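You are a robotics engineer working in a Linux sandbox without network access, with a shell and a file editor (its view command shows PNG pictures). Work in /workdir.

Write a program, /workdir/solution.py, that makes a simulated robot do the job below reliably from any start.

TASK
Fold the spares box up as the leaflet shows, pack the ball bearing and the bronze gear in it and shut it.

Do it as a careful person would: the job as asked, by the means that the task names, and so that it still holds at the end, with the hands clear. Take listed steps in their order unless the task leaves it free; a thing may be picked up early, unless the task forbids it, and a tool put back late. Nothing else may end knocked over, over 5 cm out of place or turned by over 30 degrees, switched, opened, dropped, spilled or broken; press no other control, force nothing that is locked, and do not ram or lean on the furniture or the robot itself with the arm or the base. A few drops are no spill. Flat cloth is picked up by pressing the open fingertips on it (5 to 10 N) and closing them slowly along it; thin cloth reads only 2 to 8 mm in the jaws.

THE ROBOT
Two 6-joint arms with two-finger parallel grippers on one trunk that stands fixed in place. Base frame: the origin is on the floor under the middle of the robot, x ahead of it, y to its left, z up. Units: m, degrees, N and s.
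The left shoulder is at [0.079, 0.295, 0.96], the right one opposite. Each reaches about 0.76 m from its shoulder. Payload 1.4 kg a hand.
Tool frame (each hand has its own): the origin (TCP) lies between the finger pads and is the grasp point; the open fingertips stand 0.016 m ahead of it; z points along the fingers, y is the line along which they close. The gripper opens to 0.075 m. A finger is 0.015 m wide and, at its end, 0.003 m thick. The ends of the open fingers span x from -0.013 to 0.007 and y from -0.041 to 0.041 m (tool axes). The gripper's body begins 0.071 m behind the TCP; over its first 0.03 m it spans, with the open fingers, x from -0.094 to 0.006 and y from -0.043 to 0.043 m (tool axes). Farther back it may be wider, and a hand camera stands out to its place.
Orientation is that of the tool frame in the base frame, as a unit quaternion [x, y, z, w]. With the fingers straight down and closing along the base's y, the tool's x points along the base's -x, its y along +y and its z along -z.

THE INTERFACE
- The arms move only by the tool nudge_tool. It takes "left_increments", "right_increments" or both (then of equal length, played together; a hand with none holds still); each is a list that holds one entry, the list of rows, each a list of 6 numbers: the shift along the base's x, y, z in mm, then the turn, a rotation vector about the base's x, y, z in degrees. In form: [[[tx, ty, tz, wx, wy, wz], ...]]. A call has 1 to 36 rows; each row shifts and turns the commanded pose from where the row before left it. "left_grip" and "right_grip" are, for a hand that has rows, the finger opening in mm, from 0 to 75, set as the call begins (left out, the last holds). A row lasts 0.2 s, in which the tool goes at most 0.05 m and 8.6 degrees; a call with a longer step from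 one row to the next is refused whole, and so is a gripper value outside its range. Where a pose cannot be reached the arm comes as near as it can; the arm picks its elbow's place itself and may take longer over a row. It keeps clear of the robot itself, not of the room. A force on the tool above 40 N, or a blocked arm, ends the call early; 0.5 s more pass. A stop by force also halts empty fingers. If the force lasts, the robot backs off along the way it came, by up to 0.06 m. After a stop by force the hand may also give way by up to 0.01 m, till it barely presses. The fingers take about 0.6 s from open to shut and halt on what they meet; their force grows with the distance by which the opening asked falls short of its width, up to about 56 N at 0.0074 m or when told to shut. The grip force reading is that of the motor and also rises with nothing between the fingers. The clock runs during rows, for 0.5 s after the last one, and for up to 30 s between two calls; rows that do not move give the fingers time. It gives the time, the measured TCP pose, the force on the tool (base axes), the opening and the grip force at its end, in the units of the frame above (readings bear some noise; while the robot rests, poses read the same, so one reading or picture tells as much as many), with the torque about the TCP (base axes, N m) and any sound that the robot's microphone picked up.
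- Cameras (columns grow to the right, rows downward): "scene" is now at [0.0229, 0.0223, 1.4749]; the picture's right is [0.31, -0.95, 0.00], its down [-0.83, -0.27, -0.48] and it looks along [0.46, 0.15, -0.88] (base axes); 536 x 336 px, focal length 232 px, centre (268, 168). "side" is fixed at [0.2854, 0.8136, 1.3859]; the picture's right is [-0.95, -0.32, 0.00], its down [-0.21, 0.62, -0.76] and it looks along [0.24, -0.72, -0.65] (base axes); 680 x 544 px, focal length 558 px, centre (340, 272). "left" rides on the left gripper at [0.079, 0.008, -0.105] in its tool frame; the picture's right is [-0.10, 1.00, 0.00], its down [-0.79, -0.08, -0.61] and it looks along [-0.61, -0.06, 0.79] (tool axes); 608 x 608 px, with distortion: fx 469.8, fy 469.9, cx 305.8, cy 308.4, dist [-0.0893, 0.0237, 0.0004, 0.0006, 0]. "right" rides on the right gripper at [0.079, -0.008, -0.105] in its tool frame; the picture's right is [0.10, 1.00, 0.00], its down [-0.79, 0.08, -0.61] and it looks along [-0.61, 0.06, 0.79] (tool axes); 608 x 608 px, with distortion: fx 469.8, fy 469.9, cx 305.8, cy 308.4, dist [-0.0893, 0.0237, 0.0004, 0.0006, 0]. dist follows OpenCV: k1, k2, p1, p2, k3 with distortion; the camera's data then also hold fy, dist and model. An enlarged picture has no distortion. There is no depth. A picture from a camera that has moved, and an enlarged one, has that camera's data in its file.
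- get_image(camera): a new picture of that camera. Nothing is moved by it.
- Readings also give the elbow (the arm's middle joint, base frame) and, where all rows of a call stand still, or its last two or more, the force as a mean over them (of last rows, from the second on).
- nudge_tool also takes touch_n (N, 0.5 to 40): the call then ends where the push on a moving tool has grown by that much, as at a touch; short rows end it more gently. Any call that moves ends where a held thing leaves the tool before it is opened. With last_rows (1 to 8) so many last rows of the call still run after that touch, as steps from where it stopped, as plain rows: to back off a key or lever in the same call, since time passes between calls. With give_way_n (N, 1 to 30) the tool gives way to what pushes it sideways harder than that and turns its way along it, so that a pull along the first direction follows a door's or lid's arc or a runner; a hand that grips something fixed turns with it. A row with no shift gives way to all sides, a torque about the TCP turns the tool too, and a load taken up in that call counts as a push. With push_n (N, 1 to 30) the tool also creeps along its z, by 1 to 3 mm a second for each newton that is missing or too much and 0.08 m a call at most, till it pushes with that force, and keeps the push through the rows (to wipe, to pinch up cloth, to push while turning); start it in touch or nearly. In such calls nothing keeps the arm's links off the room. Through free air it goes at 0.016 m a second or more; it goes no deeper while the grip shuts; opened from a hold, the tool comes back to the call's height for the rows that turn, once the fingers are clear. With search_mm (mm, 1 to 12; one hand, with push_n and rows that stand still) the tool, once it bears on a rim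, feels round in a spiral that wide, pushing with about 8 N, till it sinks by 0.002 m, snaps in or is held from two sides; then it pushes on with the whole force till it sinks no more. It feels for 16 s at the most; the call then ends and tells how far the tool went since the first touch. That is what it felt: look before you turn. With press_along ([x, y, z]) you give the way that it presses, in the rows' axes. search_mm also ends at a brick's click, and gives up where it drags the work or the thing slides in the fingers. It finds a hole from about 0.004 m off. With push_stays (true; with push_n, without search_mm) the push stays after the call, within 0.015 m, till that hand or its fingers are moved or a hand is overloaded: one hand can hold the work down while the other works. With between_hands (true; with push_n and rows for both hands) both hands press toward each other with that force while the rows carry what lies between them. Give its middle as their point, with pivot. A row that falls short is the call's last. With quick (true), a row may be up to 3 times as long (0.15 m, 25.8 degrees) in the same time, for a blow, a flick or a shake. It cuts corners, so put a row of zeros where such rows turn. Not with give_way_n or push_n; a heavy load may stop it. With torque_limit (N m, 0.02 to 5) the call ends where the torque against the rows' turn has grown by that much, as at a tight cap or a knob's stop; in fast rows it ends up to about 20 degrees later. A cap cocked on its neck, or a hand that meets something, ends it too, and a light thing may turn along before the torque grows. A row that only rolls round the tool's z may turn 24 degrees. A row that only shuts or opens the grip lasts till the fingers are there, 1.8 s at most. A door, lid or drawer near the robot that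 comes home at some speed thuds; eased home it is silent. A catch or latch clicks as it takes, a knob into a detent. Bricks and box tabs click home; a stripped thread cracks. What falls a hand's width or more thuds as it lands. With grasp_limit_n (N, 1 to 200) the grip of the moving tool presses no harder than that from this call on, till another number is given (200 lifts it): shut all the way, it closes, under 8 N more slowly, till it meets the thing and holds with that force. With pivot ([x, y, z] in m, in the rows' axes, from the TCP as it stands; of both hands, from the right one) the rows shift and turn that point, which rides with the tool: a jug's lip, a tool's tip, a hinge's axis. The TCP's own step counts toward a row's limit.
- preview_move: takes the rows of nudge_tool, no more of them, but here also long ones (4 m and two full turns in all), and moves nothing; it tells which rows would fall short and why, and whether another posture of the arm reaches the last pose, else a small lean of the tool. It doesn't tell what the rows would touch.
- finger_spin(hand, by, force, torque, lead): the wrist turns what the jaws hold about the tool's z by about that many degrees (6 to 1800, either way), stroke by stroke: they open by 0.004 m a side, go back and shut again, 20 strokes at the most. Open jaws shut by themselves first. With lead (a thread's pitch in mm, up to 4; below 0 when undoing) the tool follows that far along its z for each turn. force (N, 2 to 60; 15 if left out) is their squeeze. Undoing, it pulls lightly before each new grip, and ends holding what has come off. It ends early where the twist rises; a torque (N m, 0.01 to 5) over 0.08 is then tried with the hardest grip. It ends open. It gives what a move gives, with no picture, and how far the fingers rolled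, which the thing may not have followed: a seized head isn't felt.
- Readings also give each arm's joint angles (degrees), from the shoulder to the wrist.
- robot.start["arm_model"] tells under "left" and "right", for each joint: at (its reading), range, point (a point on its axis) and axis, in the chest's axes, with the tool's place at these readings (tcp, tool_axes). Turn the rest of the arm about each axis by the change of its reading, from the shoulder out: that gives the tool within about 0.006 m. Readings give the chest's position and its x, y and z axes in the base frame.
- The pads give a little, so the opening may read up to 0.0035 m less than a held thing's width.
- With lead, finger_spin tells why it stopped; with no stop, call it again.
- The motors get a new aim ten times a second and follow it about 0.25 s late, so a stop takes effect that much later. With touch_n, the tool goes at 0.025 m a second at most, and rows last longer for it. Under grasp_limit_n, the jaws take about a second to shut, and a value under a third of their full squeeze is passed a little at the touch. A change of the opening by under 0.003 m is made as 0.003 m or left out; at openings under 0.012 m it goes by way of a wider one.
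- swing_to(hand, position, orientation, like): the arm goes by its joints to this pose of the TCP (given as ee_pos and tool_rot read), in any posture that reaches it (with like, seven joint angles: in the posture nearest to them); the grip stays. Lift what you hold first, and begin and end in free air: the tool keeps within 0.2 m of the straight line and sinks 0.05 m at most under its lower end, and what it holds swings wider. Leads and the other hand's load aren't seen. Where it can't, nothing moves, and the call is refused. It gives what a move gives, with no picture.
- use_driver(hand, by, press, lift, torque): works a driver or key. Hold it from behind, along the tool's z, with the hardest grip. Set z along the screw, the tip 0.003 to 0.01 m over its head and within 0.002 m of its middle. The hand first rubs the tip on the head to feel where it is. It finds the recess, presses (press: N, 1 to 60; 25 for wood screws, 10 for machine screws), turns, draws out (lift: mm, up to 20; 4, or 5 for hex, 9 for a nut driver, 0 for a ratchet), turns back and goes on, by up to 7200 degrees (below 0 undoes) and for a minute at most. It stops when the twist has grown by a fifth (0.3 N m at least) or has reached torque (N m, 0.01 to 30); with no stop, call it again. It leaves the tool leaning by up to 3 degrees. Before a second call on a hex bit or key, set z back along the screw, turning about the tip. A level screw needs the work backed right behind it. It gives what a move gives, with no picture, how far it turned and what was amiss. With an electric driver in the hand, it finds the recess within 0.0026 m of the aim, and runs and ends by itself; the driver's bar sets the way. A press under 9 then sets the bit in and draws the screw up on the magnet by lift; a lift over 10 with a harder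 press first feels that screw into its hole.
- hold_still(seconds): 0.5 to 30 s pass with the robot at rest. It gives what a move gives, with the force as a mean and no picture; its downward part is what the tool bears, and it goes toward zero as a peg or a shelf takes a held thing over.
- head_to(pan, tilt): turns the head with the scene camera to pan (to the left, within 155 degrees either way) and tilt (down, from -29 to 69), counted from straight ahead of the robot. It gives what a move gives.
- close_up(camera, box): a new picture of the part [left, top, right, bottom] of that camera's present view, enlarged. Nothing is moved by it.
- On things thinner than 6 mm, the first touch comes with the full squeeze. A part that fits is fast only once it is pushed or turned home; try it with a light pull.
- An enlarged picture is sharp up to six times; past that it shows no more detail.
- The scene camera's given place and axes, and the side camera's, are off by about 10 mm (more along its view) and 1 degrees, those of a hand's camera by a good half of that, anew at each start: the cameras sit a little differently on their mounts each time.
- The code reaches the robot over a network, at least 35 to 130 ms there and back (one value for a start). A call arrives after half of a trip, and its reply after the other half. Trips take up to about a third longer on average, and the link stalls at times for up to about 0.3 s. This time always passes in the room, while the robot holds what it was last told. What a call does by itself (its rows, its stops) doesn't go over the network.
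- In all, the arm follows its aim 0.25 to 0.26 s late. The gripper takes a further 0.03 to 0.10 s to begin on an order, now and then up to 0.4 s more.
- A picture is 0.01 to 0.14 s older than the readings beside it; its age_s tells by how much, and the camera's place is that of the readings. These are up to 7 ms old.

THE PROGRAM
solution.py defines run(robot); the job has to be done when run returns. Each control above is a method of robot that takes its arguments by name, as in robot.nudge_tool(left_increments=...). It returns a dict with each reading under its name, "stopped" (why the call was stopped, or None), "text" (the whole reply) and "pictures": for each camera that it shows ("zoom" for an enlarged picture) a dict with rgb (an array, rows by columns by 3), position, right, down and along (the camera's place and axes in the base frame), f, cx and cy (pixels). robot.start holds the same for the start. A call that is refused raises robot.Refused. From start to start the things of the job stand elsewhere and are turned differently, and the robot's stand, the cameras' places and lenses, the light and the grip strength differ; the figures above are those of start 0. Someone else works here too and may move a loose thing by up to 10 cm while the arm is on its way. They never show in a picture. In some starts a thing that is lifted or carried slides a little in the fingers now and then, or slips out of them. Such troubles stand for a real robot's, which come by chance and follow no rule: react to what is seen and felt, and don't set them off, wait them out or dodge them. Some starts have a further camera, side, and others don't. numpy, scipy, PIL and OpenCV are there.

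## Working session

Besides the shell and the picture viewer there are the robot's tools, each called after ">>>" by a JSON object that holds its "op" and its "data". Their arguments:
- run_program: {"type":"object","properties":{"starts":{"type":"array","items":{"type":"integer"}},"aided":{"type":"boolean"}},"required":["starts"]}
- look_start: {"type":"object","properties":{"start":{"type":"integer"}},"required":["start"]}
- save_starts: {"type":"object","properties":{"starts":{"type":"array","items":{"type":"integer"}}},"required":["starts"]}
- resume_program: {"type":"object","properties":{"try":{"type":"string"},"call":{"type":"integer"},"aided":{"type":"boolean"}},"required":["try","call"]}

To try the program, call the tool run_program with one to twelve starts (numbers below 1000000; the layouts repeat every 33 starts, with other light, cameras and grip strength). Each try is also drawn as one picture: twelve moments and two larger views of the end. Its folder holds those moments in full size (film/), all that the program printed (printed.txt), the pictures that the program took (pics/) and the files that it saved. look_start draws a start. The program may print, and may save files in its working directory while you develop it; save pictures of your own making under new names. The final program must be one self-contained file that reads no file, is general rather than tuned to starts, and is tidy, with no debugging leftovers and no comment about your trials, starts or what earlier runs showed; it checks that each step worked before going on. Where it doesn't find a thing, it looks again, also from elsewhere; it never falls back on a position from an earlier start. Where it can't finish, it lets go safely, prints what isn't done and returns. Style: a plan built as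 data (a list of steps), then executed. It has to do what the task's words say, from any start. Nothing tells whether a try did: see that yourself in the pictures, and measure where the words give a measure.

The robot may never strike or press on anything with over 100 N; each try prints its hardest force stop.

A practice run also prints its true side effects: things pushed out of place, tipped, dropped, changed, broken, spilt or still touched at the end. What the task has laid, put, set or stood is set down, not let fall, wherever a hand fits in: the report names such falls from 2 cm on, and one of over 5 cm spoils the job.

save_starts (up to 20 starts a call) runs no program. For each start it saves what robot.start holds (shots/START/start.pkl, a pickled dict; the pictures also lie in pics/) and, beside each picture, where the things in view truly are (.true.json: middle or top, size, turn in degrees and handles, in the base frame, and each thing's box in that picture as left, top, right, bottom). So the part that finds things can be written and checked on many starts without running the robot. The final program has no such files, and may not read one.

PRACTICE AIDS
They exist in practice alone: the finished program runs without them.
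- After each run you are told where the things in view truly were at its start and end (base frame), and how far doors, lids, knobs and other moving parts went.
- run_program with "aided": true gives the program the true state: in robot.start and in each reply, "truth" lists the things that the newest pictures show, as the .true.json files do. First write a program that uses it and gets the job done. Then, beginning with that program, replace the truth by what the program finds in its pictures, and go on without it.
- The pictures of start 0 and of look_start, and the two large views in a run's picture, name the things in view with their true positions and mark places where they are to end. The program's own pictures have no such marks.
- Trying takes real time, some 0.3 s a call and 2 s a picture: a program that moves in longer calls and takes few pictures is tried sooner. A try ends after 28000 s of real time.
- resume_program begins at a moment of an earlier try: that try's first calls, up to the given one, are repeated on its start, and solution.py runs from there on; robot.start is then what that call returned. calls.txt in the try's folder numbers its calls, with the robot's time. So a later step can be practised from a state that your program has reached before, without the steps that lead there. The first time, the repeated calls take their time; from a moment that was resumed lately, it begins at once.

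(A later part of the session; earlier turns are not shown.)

View /tmp/m.png

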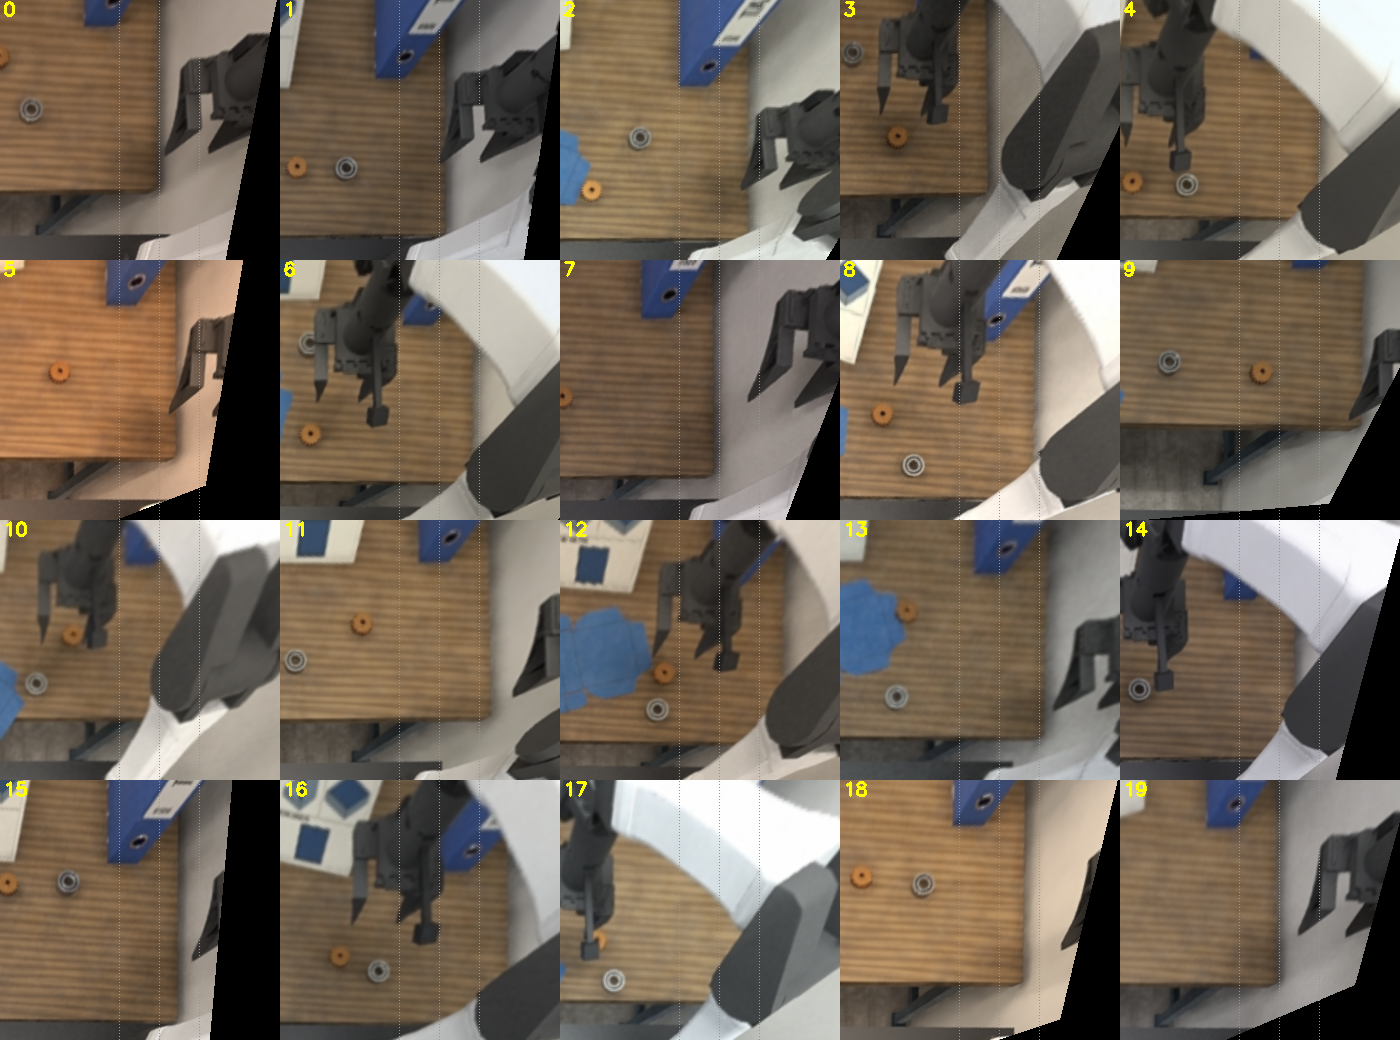

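```bash
cd /workdir; cat env.sh; wc -l dev/*.py; cat dev/a_head.py dev/b_arm.py
```

```text
LIB="dev/a_head.py dev/b_arm.py dev/c_view.py dev/d_rig.py dev/e_box.py dev/e_see.py dev/f_plan.py dev/g_ops.py dev/h_job.py"
    89 dev/a_head.py
   221 dev/b_arm.py
    71 dev/base.py
   126 dev/c_view.py
    31 dev/cfg.py
   202 dev/d_rig.py
   124 dev/driver.py
    17 dev/e1.py
    11 dev/e2.py
    16 dev/e3.py
    19 dev/e4.py
    12 dev/e5.py
    15 dev/e6.py
    22 dev/e7.py
   124 dev/e_box.py
   186 dev/e_see.py
    16 dev/f1.py
    17 dev/f2.py
    27 dev/f3.py
    20 dev/f4.py
    24 dev/f5.py
    40 dev/f6.py
    14 dev/f7.py
    28 dev/f8.py
   126 dev/f_plan.py
    27 dev/g1.py
    12 dev/g2.py
    25 dev/g3.py
    26 dev/g4.py
    13 dev/g5.py
   674 dev/g_ops.py
    62 dev/h1.py
    47 dev/h10.py
    30 dev/h11.py
    23 dev/h12.py
    31 dev/h13.py
    23 dev/h14.py
    55 dev/h2.py
     8 dev/h3.py
    54 dev/h4.py
    72 dev/h5.py
    67 dev/h6.py
    76 dev/h7.py
    13 dev/h8.py
    32 dev/h9.py
   361 dev/h_job.py
    25 dev/k1.py
    57 dev/vis0.py
   102 dev/x_dbg.py
  3513 total
from collections import namedtuple
from contextlib import suppress
from functools import cached_property, partial
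from itertools import islice, product

import numpy as np
import cv2
from scipy import ndimage
from scipy.optimize import least_squares
from scipy.spatial import ConvexHull, cKDTree
from scipy.spatial.transform import Rotation

# Lengths are in mm and angles in degrees. The world frame is the base frame with z = 0 on the table.
TABLE = 740.0
EX, EY, EZ = np.eye(3)
HANDS = ("left", "right")


class Failed(Exception):
    """A step could not be done."""


class Slipped(Failed):
    """What the jaws held has left them."""


def vec(*v):
    return np.array(v, float)


def vecs(*parts):
    """Vectors from their parts, which may be arrays."""
    return np.stack(np.broadcast_arrays(*parts), -1).astype(float)


def norm(v):
    return np.sqrt(dot(v, v))


def unit(v):
    return v / norm(v)[..., None]


def dot(a, b):
    return (a * b).sum(-1)


def turned(R, v):
    return (R @ v[..., None])[..., 0]


def inverse(R):
    return np.swapaxes(R, -1, -2)


def rot(v):
    """Rotation matrices of rotation vectors."""
    v = np.radians(v)
    return Rotation.from_rotvec(v.reshape(-1, 3)).as_matrix().reshape(*v.shape, 3)


def rotvec(R):
    return np.degrees(Rotation.from_matrix(R.reshape(-1, 3, 3)).as_rotvec()).reshape(R.shape[:-1])


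def rot_z(a):
    return rot(vecs(0, 0, a))


def sind(a):
    return np.sin(np.radians(a))


def cosd(a):
    return np.cos(np.radians(a))


def wrap(a):
    return (a + 180) % 360 - 180


def to_world(p):
    return np.asarray(p, float) * 1000 - TABLE * EZ


def cross(a, b):
    return a[..., [1, 2, 0]] * b[..., [2, 0, 1]] - a[..., [2, 0, 1]] * b[..., [1, 2, 0]]


# ---------------------------------------------------------------- arms

JOINTS = [0, 1, 3, 4, 5, 6]
TIP = vec(0, 0, 16)                    # middle of the fingertips, in the tool frame
WRIST = vec(-44, 0, -182.3)            # where the last two joints' axes meet, from the fingertips
WRIST_LINK = 74.0
MOST_LAG = 95                          # a command much farther from the tool counts as a blocked arm
SENSE = {"left": vec(-1, 1, 1, 1, 1, -1), "right": vec(1, 1, 1, 1, -1, 1)}
MASSES = vec(0, 1.3, 1.0, 0.45, 0.4, 0.7)
# Balls (x, y, z, radius) that stand for the hand's body and camera in the tool's axes, and for the wrist in its own.
BODY_BALLS = np.array([(x, way * y, z, r) for way in (-1, 1) for x, y, z, r in
                       ((-95, 24, -83, 10), (0, 26, -78, 8), (-74, 40, -106, 8), (-20, 40, -106, 8))]
                      + [(-20, 0, -50, 12), (-44, 0, -105, 36), (-44, 0, -160, 28), (87, 0, -137, 14), (44, 0, -132, 9)], float)
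WRIST_BALLS = np.array([(-8, 0, -8, 30), (25, 0, 0, 29), (73, 0, 3, 31), (68, 0, -23, 32), (4, 0, -65, 49)], float)
FOREARM_BALLS = np.array([(55, 26), (148, 27), (225, 45)], float)
RADII = np.r_[BODY_BALLS[:, 3], WRIST_BALLS[:, 3], FOREARM_BALLS[:, 1]]
STIFFNESS = vec(80, 80, 80, 10, 10, 10) * np.pi / 180 * 1000     # N mm per degree
SAG = vec(0, -0.15, -0.2, -0.05, -0.05, -0.08)                    # middle of the band in which friction holds a joint
FRICTION = vec(0.58, 0.48, 0.45, 0.8, 0.93, 0.8)                  # half its width, which grows with the joint's load
FRICTION_PER_LOAD = vec(0, 0.115, 0.1, 0, 0, 0)
LINK_FLEX = 0.1                                                   # share of a joint's yielding that its link adds
PLAY = vec(0.16, 0.04, 0, 0.05, 0.1, 0.12)                        # how far a link trails its motor
# Error model: joint offsets, joint flex under weight, shift and tilt of the shoulder, shift and tilt of the camera.
ERROR_MEAN = np.r_[[0] * 6, 0, 0, 0.1, 0.6, 1.0, 0.5, 0, 0, 0, 0, -1.2, 0, [0] * 6]
ERROR_SIGMA = np.r_[1, 1, 1, 1.5, 2, 2, 0.01, 0.1, 0.2, 0.4, 0.4, 0.5, 12, 12, 6, 0.4, 0.4, 1.5, 5, 5, 5, 0.7, 0.7, 0.7]


class Arm:
    """Kinematics of one arm, the errors of its readings, and the state of its command."""

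    def __init__(self, start, side):
        model = start["arm_model"][side]
        chest = to_world(start["chest position"])
        self.side = side
        self.q0 = np.array(model["at"])[JOINTS]
        self.limits = np.array(model["range"])[JOINTS]
        self.points = np.array(model["point"])[JOINTS] * 1000 + chest
        self.axes = unit(np.array(model["axis"])[JOINTS])
        self.spins = cross(np.eye(3), self.axes[:, None])
        self.R0 = Rotation.from_matrix(np.array(model["tool_axes"]).T).as_matrix()
        self.tip0 = np.array(model["tcp"]) * 1000 + chest + self.R0 @ TIP
        view = View(start["pictures"][side])
        self.camera = self.R0.T @ (view.p - to_world(start[side + "_ee_pos"])) - TIP, self.R0.T @ view.R
        self.error = ERROR_MEAN.copy()
        self.sightings = []
        self.tips_seen = None
        self.sag = SAG.copy()
        self.slack = np.zeros(6)
        self.q = self.q0.copy()
        self.read(start)
        self.command = self.q.copy()
        self.wanted = self.q.copy()
        self.offset = np.zeros(6)
        self.trim = np.zeros(6)
        self.give = np.zeros(6)
        self.goal = None
        self.exact = True
        self.opening = self.gap

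    def read(self, reply):
        R = Rotation.from_quat(reply[self.side + "_tool_rot"]).as_matrix()
        self.q = self.invert(self.chain, to_world(reply[self.side + "_ee_pos"]) + R @ TIP, R)[0] - PLAY * self.slack
        self.gap = reply[self.side + "_finger_gap"] * 1000
        self.squeeze = reply[self.side + "_grip_force"]
        self.force = np.array(reply[self.side + "_wrist_force"])

    def chain(self, q):
        """Fingertip place, tool axes, joint axes and joint places for the joint angles q."""
        change = np.radians(q - self.q0)[..., None, None]
        turns = np.eye(3) + np.sin(change) * self.spins + (1 - np.cos(change)) * (self.spins @ self.spins)
        R, point = turns[..., 0, :, :], self.points[0]
        axes, points = np.empty((2, *q.shape, 3))
        for i, link in enumerate(np.diff(np.r_[self.points, [self.tip0]], axis=0)):
            if i:
                R = R @ turns[..., i, :, :]
            axes[..., i, :], points[..., i, :] = (R.reshape(-1, 3) @ self.axes[i]).reshape(R.shape[:-1]), point
            point = point + (R.reshape(-1, 3) @ link).reshape(R.shape[:-1])
        return point, (R.reshape(-1, 3) @ self.R0).reshape(R.shape), axes, points

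    def weight_torque(self, q):
        p, R, axes, points = self.chain(q)
        centres = (points + np.roll(points, -1, -2)) / 2
        centres[..., 4, :], centres[..., 5, :] = points[..., 5, :], p + R @ [-35, 0, -100]
        beyond = np.triu(np.ones((6, 6))) * MASSES
        return dot(cross(beyond @ centres - beyond.sum(1)[:, None] * points, -0.00981 * EZ), axes)

    def true_chain(self, q, error=None, torque=None):
        """As chain, but where the arm truly is when it reads q."""
        e = self.error if error is None else error
        torque = self.weight_torque(q) if torque is None else torque
        p, R, axes, points = self.chain(q + e[:6] + e[6:12] * torque)
        tilt, foot = rot(e[15:18]), self.points[0]
        return ((p - foot) @ tilt.T + foot + e[12:15], tilt @ R, axes @ tilt.T,
                (points - foot) @ tilt.T + foot + e[12:15])

    def pose(self):
        return self.true_chain(self.q)[:2]

    def plane_angles(self, p, R):
        """Joint angles in closed form, but for their zeros. Places in the arm's plane are complex: up + i out."""
        shoulder = self.points[1] - self.points[0]
        upper, fore = norm(np.diff(self.points[1:4], axis=0))
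        wrist, fingers = p + R @ WRIST - self.points[0], R[..., 2]
        out = unit(wrist * [1, 1, 0])
        across = cross(EZ, out)
        pitch = np.arctan2(-dot(fingers, out), -fingers[..., 2]) + np.pi
        span = (wrist[..., 2] - shoulder[2] + 1j * (dot(wrist, out) - norm(shoulder[:2]))
                - WRIST_LINK * np.exp(1j * pitch))
        bend = np.arccos(np.clip((abs(span) ** 2 - upper ** 2 - fore ** 2) / (2 * upper * fore), -1, 1))
        lift = np.angle(span) - np.angle(upper + fore * np.exp(1j * bend))
        pin = cross(across, fingers)
        return np.degrees(vecs(np.arctan2(out[..., 1], out[..., 0]), lift, bend, pitch - lift - bend,
                               np.arcsin(dot(fingers, across)), np.arctan2(-dot(pin, R[..., 1]), dot(pin, R[..., 0]))))

    def invert(self, chain, p, R, rounds=4):
        zeros = self.q0 - SENSE[self.side] * self.plane_angles(self.tip0, self.R0)
        aim_p, aim_R = p, R
        for _ in range(rounds):
            q = zeros + SENSE[self.side] * self.plane_angles(aim_p, aim_R)
            pq, Rq = chain(q)[:2]
            aim_p, aim_R = aim_p + p - pq, R @ inverse(Rq) @ aim_R
        return q, norm(p - pq)

    def margin(self, q):
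        """How far a posture is from the joints' limits and from the stretched arm."""
        return np.minimum(np.minimum(q - self.limits[:, 0], self.limits[:, 1] - q).min(-1), q[..., 2] - 22)

    def solve(self, p, R, rounds=4):
        """Joint readings at which the hand truly has this pose."""
        return self.invert(self.true_chain, p, R, rounds)[0]

    def yielding(self, q, load):
        """How far the joints give way under a load (force, torque)."""
        p, _, axes, points = self.chain(q)
        return (dot(cross(axes, p[..., None, :] - points), load[..., None, :3])
                + dot(axes, load[..., None, 3:])) / STIFFNESS

    def lag(self, q, ahead):
        """How far from the tool's centre a command lies that is so far ahead of the joints."""
        (p0, R0), (p1, R1) = self.chain(q)[:2], self.chain(q + ahead)[:2]
        return norm(p1 - p0 - (R1 - R0) @ TIP)

    def balls(self, p, R, _, points):
        """Centres of the balls that stand for the hand's body, its camera, the wrist and the forearm of a chain."""
        wrist, bend, elbow = p + R @ WRIST, points[..., 3, :], points[..., 2, :]
        across, link = unit(cross(EZ, wrist - points[..., 0, :])), unit(wrist - bend)
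        return np.concatenate([p[..., None, :] + BODY_BALLS[:, :3] @ inverse(R),
                               wrist[..., None, :] + WRIST_BALLS[:, :3] @ np.stack([cross(link, across), across, link], -2),
                               bend[..., None, :] + FOREARM_BALLS[:, :1] * unit(elbow - bend)[..., None, :]], -2)

    def mount(self, error=None):
        e = self.error if error is None else error
        return self.camera[0] + e[18:21], rot(e[21:24]) @ self.camera[1]

    def camera_pose(self, q, error=None, torque=None):
        p, R = self.true_chain(q, error, torque)[:2]
        offset, turn = self.mount(error)
        return p + R @ offset, R @ turn

    def joints_of(self, view):
        """The joint readings that belong to a picture of this arm's camera."""
        R = view.R @ self.camera[1].T
        return self.invert(self.chain, view.p - R @ self.camera[0], R)[0] - PLAY * self.slack

    def calibrate(self):
        """Fit the error model to the camera poses and fingertips seen so far."""
        torques = [self.weight_torque(q) for q, *_ in self.sightings]
        lever = self.camera[1].T @ -self.camera[0]

        def misses(e):
            out = [(e - ERROR_MEAN) / ERROR_SIGMA]
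            for (q, p, R, weight), torque in zip(self.sightings, torques):
                pc, Rc = self.camera_pose(q, e, torque)
                out.append(weight @ np.r_[R.T @ (pc + Rc @ lever - p) - lever, rotvec(R.T @ Rc)])
            if self.tips_seen is not None:
                view, corners, pixels = self.tips_seen
                offset, turn = self.mount(e)
                out.append((view.pixels((corners - offset) @ turn) - pixels).ravel() / 0.6)
            return np.concatenate(out)

        self.error = least_squares(misses, self.error, x_scale=ERROR_SIGMA, loss="soft_l1", f_scale=2.5, max_nfev=8).x

    def friction(self, q):
        return FRICTION + FRICTION_PER_LOAD * np.abs(self.weight_torque(q))

    def aim(self, q, load):
        """The command that brings the joints on to q through their friction and exerts a load (force, torque)."""
        give = self.yielding(q, load)
        step = q - self.wanted + LINK_FLEX * (give - self.give)
        share = 1 - np.exp(-np.abs(step) / (0.08 if load[2] > -8 else 0.3))
        self.offset += (self.sag + np.sign(step) * self.friction(q) - self.offset) * share
        self.slack += (np.sign(step) - self.slack) * share
        self.wanted, self.give = q, give
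        ahead = self.offset + self.trim + give
        return q + ahead * min(1, MOST_LAG / (self.lag(q, ahead) + 1))

    def learn_sag(self):
        """After a free move: learn from how far the moving joints stayed behind their command."""
        self.offset = self.command - self.q
        surprise = self.offset - self.sag - np.sign(self.slack) * self.friction(self.q)
        self.sag += 0.12 * np.clip(surprise, -0.5, 0.5) * (np.abs(self.slack) > 0.95)
        self.wanted = self.q.copy()

    def correct(self, q):
        """The command that takes up the last small way to q."""
        p, _, axes, points = self.chain(q)
        step = q - self.q
        way = np.sign(step) * (np.linalg.norm(cross(axes, p - points), axis=1) * np.radians(np.abs(step)) > 0.35)
        edge = self.sag + way * (self.friction(q) - 0.08)
        self.offset = self.command - self.q
        self.offset = np.where((edge - self.offset) * way > 0, edge, self.offset)
        self.slack = np.where(way != 0, way, self.slack)
        self.wanted = q
        return self.q + step * np.abs(way) + self.offset

    def row_to(self, command):
        (p0, R0), (p1, R1) = self.chain(self.command)[:2], self.chain(command)[:2]
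        self.command = command
        return np.r_[p1 - R1 @ TIP - p0 + R0 @ TIP, rotvec(R1 @ R0.T)]
```

```bash
cd /workdir; cat dev/c_view.py dev/d_rig.py
```

```text
# ---------------------------------------------------------------- pictures

class View:
    """A picture with its camera: place p and axes R (right, down, along) in the world."""

    def __init__(self, picture):
        self.rgb = np.asarray(picture["rgb"])
        self.p = to_world(picture["position"])
        self.R = Rotation.from_matrix(np.c_[picture["right"], picture["down"], picture["along"]]).as_matrix()
        self.f = vec(picture["f"], picture.get("fy") or picture["f"])
        self.centre = vec(picture["cx"], picture["cy"])
        self.dist = np.array(picture["dist"] if picture.get("dist") is not None else [0] * 5, float)
        self.smooth = cv2.GaussianBlur(self.rgb.astype(np.float32), (0, 0), 0.7)

    def pixels(self, X):
        """Pixels of points in the camera's frame."""
        depth = np.maximum(X[..., 2], 1)
        x, y = X[..., 0] / depth, X[..., 1] / depth
        k1, k2, p1, p2, _ = self.dist
        r = np.minimum(x * x + y * y, 1.5)
        g = 1 + k1 * r + k2 * r * r
        x, y = x * g + 2 * p1 * x * y + p2 * (r + 2 * x * x), y * g + p1 * (r + 2 * y * y) + 2 * p2 * x * y
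        return np.stack([x, y], -1) * self.f + self.centre

    def project(self, P):
        return self.pixels((P - self.p) @ self.R)

    def sample(self, uv, image=None):
        """Colours at these pixels; NaN outside the picture."""
        uv = np.clip(uv - 0.5, -50, 5000).astype(np.float32)
        return cv2.remap(self.smooth if image is None else image, uv[..., 0], uv[..., 1], cv2.INTER_LINEAR,
                         borderMode=cv2.BORDER_CONSTANT, borderValue=(np.nan,) * 4)


def blueness(rgb):
    return (rgb[..., 2] - rgb[..., 0]) / (rgb.sum(-1) + 30)


# Outline of the flat blank's right half in the box's frame: x to the right side, y toward the lid.
CARD = 3.0
OUTLINE = [[(0, -170.2), (24, -170.2)], [(27, -173.2), (57, -173.2)], [(61, -170.2), (70.6, -170.2), (73.5, -122.5)],
           [(79.9, -90), (79.9, -130.8), (109.5, -130.8), (119.3, -111), (119.3, -74)], [(121.3, -73), (121.3, 73)],
           [(119.3, 74), (119.3, 104.9), (109.3, 124.9), (79.9, 124.9)],
           [(72, 127.6), (81.1, 130.1), (90.1, 137.8), (99.2, 150.4), (108.4, 168), (108.4, 242.7), (72, 256.2)],
           [(66, 264.5), (55.1, 299), (0, 299)]]


def outline_points(step=3.0):
    """Points on the top face's outline, and the direction of the outline at each."""
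    points, ways = [], []
    for line in OUTLINE:
        for a, b in zip(np.array(line[:-1]), np.array(line[1:])):
            length, way = np.linalg.norm(b - a), unit(b - a)
            for t in np.linspace(2, length - 2, max(2, int(length / step))):
                x, y = a + t * way
                points += [(x, y, CARD), (-x, y, CARD)]
                ways += [(way[0], way[1], 0), (way[0], -way[1], 0)]
    return np.array(points), np.array(ways)


def find_edges(view, X, ways, reach):
    """Card-to-table edges near the outline points X (camera frame): pixels, normals, which were found."""
    uv = view.pixels(X)
    along = view.pixels(X + ways) - uv
    normal = np.c_[-along[:, 1], along[:, 0]] / (np.linalg.norm(along, axis=1)[:, None] + 1e-9)
    steps = np.arange(-reach - 6, reach + 6.1, 0.5)
    rgb = view.sample(uv[:, None] + steps[None, :, None] * normal[:, None])
    blue, tint = rgb[..., 2] - rgb[..., 0], blueness(rgb)
    plausible = (tint[:, 6:-18] > 0.08) & (np.minimum(tint[:, 18:-6], tint[:, 24:]) < -0.04)
    drop = np.where(plausible, np.nan_to_num(blue[:, 10:-14] - blue[:, 14:-10]), 0)
    best = np.argmax(drop * (1 - 0.3 * np.abs(steps[12:-12]) / reach), 1)
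    rows = np.arange(len(best))
    found = (drop[rows, best] > 10) & (X[:, 2] > 30) & (best > 0) & (best < drop.shape[1] - 1)
    shift = steps[12:-12][best]
    if reach <= 4:
        level = np.nan_to_num(blue - 0.5 * blue[rows, best + 5][:, None])
        away = np.where((level[:, :-1] > 0) & (level[:, 1:] <= 0), np.abs(steps[:-1] - shift[:, None]), 99)
        k = away.argmin(1)
        found &= away[rows, k] < 3
        shift = steps[k] + 0.5 * level[rows, k] / (level[rows, k] - level[rows, k + 1] + 1e-9)
    return uv + shift[:, None] * normal, normal, found


def locate_camera(view, points, ways, about, reaches=(40, 30, 20, 12, 8, 4, 3, 3)):
    """Move the view's camera till the outline (world frame) lies on the edges. Gives the fit's covariance or None."""
    for reach in reaches:
        target, normal, found = find_edges(view, (points - view.p) @ view.R, ways @ view.R, reach)
        if found.sum() < 40:
            return None
        target, normal = target[found], normal[found]
        sigma = max(reach / 5, 0.5)
        for _ in range(4):
            X = (points[found] - view.p) @ view.R
            uv = view.pixels(X)
            miss = ((target - uv) * normal).sum(1)
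            slope = np.stack([((view.pixels(X + 0.01 * e) - uv) * normal).sum(1) * 100 for e in np.eye(3)], 1)
            J = -np.c_[slope, np.radians(cross(X - about, slope))]
            weight = 1 / (sigma ** 2 + miss ** 2)
            H = J.T @ (J * weight[:, None]) + np.diag([1 / 10 ** 2] * 3 + [1 / 3 ** 2] * 3) * (10 if reach > 10 else 1)
            step = np.linalg.solve(H, J.T @ (weight * miss))
            pivot = view.p + view.R @ (about + step[:3])
            view.R = view.R @ rot(step[3:])
            view.p = pivot - view.R @ about
    close = np.abs(miss) < 1.2
    return np.linalg.inv(H) if close.sum() >= 60 and close.mean() > 0.7 else None


def find_fingertips(views, expected):
    """The two fingertips' ends in pictures of one hand camera: what stays dark while the background changes."""
    bright = np.max([v.smooth.max(2) for v in views], 0)
    tips = []
    for u, v in expected.astype(int):
        patch = cv2.resize(bright[v - 50:v + 70, u - 55:u + 55], None, fx=4, fy=4, interpolation=cv2.INTER_LINEAR)
        finger, ground = np.percentile(patch[-120:], 12), np.percentile(patch[:80], 30)
        count, labels, stats, _ = cv2.connectedComponentsWithStats((patch < (finger + ground) / 2).astype(np.uint8))
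        if count < 2:
            return None
        blob = labels == 1 + np.argmax(stats[1:, cv2.CC_STAT_AREA])
        top = np.flatnonzero(blob.sum(1) >= 6)[0]
        columns = np.flatnonzero(blob[min(top + 16, len(blob) - 1)])
        if top == 0 or not 25 < len(columns) < 70:
            return None
        tips.append((u - 55 + (columns.mean() + 0.5) / 4, v - 50 + top / 4))
    return np.array(tips)


# ---------------------------------------------------------------- motion

NO_LOAD = np.zeros(6)
EASE = vec(0.35, 0.1, 0.02, 0)         # what is left of a move's last step after each of its closing rows


def push(force, offset=np.zeros(3)):
    """The load of a force that acts at this offset from the middle of the fingertips."""
    force, offset = np.broadcast_arrays(force, offset)
    return np.concatenate([force, cross(offset, force)], -1)


def hand_axes(fingers, x):
    """Tool axes with the fingers along one direction and the camera's side toward another."""
    z = unit(fingers)
    x = unit(x - z * dot(z, x)[..., None])
    return np.stack(np.broadcast_arrays(x, cross(z, x), z), -1)


def down(heading, lean=(0, 0, 0)):
    """Fingers down, their broad back toward this heading; lean is the angle and way by which the wrist leans over."""
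    return rot(np.cross(EZ, lean)) @ rot_z(heading) @ np.diag([-1.0, 1, -1])


class Rig:
    """Moves the hands along true poses, and takes pictures."""

    def __init__(self, robot):
        self.robot = robot
        self.arms = {side: Arm(robot.start, side) for side in HANDS}
        self.scene = None
        self.reply = robot.start
        self.clicks = 0

    def send(self, commands, grips=None, **options):
        """Play joint commands, given for each hand as lists of equal length."""
        for side, gap in (grips or {}).items():
            self.arms[side].opening = gap
        rows = {side: [] for side in commands}
        for step in zip(*commands.values()):
            starts = [self.arms[side].command for side in commands]
            whole = np.array([self.arms[side].row_to(q) for side, q in zip(commands, step)])
            parts = int(max(np.linalg.norm(whole[:, :3], axis=1).max() / 45, np.linalg.norm(whole[:, 3:], axis=1).max() / 8)) + 1
            for side, q0, q1 in zip(commands, starts, step):
                self.arms[side].command = q0
                rows[side] += [self.arms[side].row_to(q0 + (q1 - q0) * (i + 1) / parts).tolist() for i in range(parts)]
        for first in range(0, len(rows[side]), 36):
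            call = {side + "_increments": [part[first:first + 36]] for side, part in rows.items()}
            call.update({side + "_grip": float(gap) for side, gap in (grips or {}).items()})
            reply = self.robot.nudge_tool(**call, **options)
            self.note(reply)
            short = [line for line in reply["text"].split("\n") if "out of reach" in line]
            if reply["stopped"] or short:
                self.stopped(commands, str(reply["stopped"] or short[0]))

    def stopped(self, moving, reason):
        """A stop puts the commands where the hands are. After a slip the hand that stood still presses on as it did."""
        slipped = "left the tool" in reason
        before = {side: [arm.command] for side, arm in self.arms.items() if side not in moving and slipped}
        for side, arm in self.arms.items():
            if side in moving or self.reply["stopped"]:
                arm.command, arm.exact = arm.q.copy(), False
                if side not in before:
                    arm.wanted, arm.offset, arm.give, arm.goal = arm.q.copy(), np.zeros(6), np.zeros(6), None
        if before:
            self.send(before)
        raise (Slipped if slipped else Failed)("a move was stopped: " + reason)

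    def renew(self, side):
        """Tell the robot outright where a hand in free air is to be, so that its command is known again."""
        arm = self.arms[side]
        p, R = arm.chain(arm.command)[:2]
        self.note(self.robot.swing_to(hand=side, position=((p - R @ TIP + TABLE * EZ) / 1000).tolist(),
                                      orientation=Rotation.from_matrix(R).as_quat().tolist()))
        arm.exact = True

    def note(self, reply):
        for arm in self.arms.values():
            arm.read(reply)
        self.reply = reply
        self.clicks += sum(line.count("click") for line in reply["text"].split("\n") if "heard" in line)

    def wait(self, seconds):
        self.note(self.robot.hold_still(seconds=seconds))

    def move(self, paths, speed=150, grips=None, rest=0, **options):
        """Lead hands through waypoints (place, axes[, force]) together, at this speed in mm/s."""
        commands = {side: [] for side in paths}
        now = {side: self.arms[side].goal or (*self.arms[side].pose(), NO_LOAD) for side in paths}
        steps = {side: [] for side in paths}
        legs = list(zip(*paths.values()))
        for ways in legs:
            last = ways is legs[-1]
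            ways = {side: (*way, NO_LOAD)[:3] for side, way in zip(paths, ways)}
            turns = {side: rotvec(ways[side][1] @ now[side][1].T) for side in paths}
            count = 1 + int(max(max(np.linalg.norm(ways[side][0] - now[side][0]) / (0.2 * speed),
                                    np.linalg.norm(turns[side]) / 7,
                                    np.linalg.norm((ways[side][2] - now[side][2])[:3]) / 4) for side in paths))
            for side in paths:
                (p0, R0, f0), (p1, _, f1) = now[side], ways[side]
                for t in np.r_[np.arange(1, count), count - (EASE if last else EASE[-1:])] / count:
                    q = self.arms[side].solve(p0 + t * (p1 - p0), rot(t * turns[side]) @ R0)
                    if self.arms[side].margin(q) < 1.5:
                        raise Failed(f"the {side} hand cannot reach {np.round(p1)}")
                    steps[side].append((q, f0 + t * (f1 - f0)))
            now = ways
        for side in paths:
            arm = self.arms[side]
            commands[side] = [arm.aim(q, force) for q, force in steps[side]]
            commands[side] += commands[side][-1:] * rest
            arm.goal = now[side]
        self.send(commands, grips, **options)

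    def settle(self, side, within=1.2):
        """Correct a hand that is in free air till it reads at its goal. It does not press on where it meets something."""
        arm = self.arms[side]
        arm.learn_sag()
        for _ in range(6):
            miss = arm.pose()[0] - arm.goal[0]
            if norm(miss) < within or arm.force @ unit(miss) > 13:
                break
            q0, q1 = arm.command, arm.correct(arm.solve(*arm.goal[:2]))
            self.send({side: [q0 + (q1 - q0) * t for t in (0.75, 0.93, 1)]})
        arm.wanted, arm.offset = arm.q.copy(), arm.command - arm.q
        if norm(arm.pose()[0] - arm.goal[0]) > 9:
            raise Failed(f"something is in the way of the {side} hand")

    def go(self, side, *ways, speed=150, grip=None, within=None, rest=0, **options):
        self.move({side: list(ways)}, speed, None if grip is None else {side: grip}, rest, **options)
        if within:
            self.settle(side, within=within)

    def follow(self, side, ways, speed=60, most=8, **options):
        """Lead a hand against a resistance, pushing harder where it stays behind, by up to about this many newtons."""
        for way in ways:
            self.go(side, way, speed=speed, **options)
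            self.press_on(side, most)

    def press_on(self, side, most):
        arm = self.arms[side]
        arm.trim = arm.trim + 0.65 * (arm.wanted - arm.q)
        arm.trim *= min(1, 5 * most / (norm(arm.chain(arm.q + arm.trim)[0] - arm.chain(arm.q)[0]) + 0.01))

    def travel(self, goals, grips=None):
        """Take hands through free air to these postures, all joints turning evenly."""
        starts = {side: self.arms[side].wanted for side in goals}
        count = 3 + int(max(np.abs(goals[side] - starts[side]).max() for side in goals) / 6)
        commands = {}
        for side, q in goals.items():
            arm = self.arms[side]
            arm.trim, arm.goal = np.zeros(6), (*arm.true_chain(q)[:2], NO_LOAD)
            commands[side] = [arm.aim(starts[side] + t * (q - starts[side]), NO_LOAD)
                              for t in np.r_[np.arange(1, count), count - EASE] / count]
        self.send(commands, grips)

    def grip(self, side, gap, rows=3, **options):
        self.send({side: [self.arms[side].command] * rows}, {side: gap}, **options)

    def turn_head(self, pan):
        self.note(self.robot.head_to(pan=pan, tilt=60))
        self.scene = View(self.robot.get_image(camera="scene")["pictures"]["scene"])

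    def scene_view(self, low=None, high=None):
        """A picture from the head, placed where the camera truly is: the whole, or enlarged on a part of the room."""
        if low is None:
            view = View(self.robot.get_image(camera="scene")["pictures"]["scene"])
        else:
            size = vec(*self.scene.rgb.shape[1::-1])
            pixels = self.scene.project(np.array(list(product(*zip(low, high)))))
            part = np.r_[np.clip(pixels.min(0), 0, size - 30), np.clip(pixels.max(0), 30, size)]
            view = View(self.robot.close_up(camera="scene", box=part.astype(int).tolist())["pictures"]["zoom"])
        view.p, view.R = self.scene.p, self.scene.R
        return view

    def hand_view(self, side):
        """A picture of a hand's camera, placed where the camera truly is."""
        arm = self.arms[side]
        view = View(self.robot.get_image(camera=side)["pictures"][side])
        view.q = arm.joints_of(view)
        view.p, view.R = arm.camera_pose(view.q)
        return view

    def sight(self, side, view, points, ways):
        """Learn the arm's errors from a picture of a known outline."""
        arm = self.arms[side]
        spread = locate_camera(view, points, ways, arm.camera[1].T @ -arm.camera[0])
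        if spread is None:
            return False
        spread = 4 * spread + np.diag([0.7 ** 2] * 3 + [0.2 ** 2] * 3)
        arm.sightings.append((view.q, view.p, view.R, np.linalg.cholesky(np.linalg.inv(spread)).T))
        return True

    def sight_fingertips(self, side, views):
        arm = self.arms[side]
        corners = np.array([[6, way * (arm.gap / 2 + 1.4), 0] for way in (-1, 1)])
        offset, turn = arm.mount()
        pixels = find_fingertips(views, views[0].pixels((corners - offset) @ turn))
        if pixels is not None:
            arm.tips_seen = views[0], corners, pixels
        return pixels is not None
```

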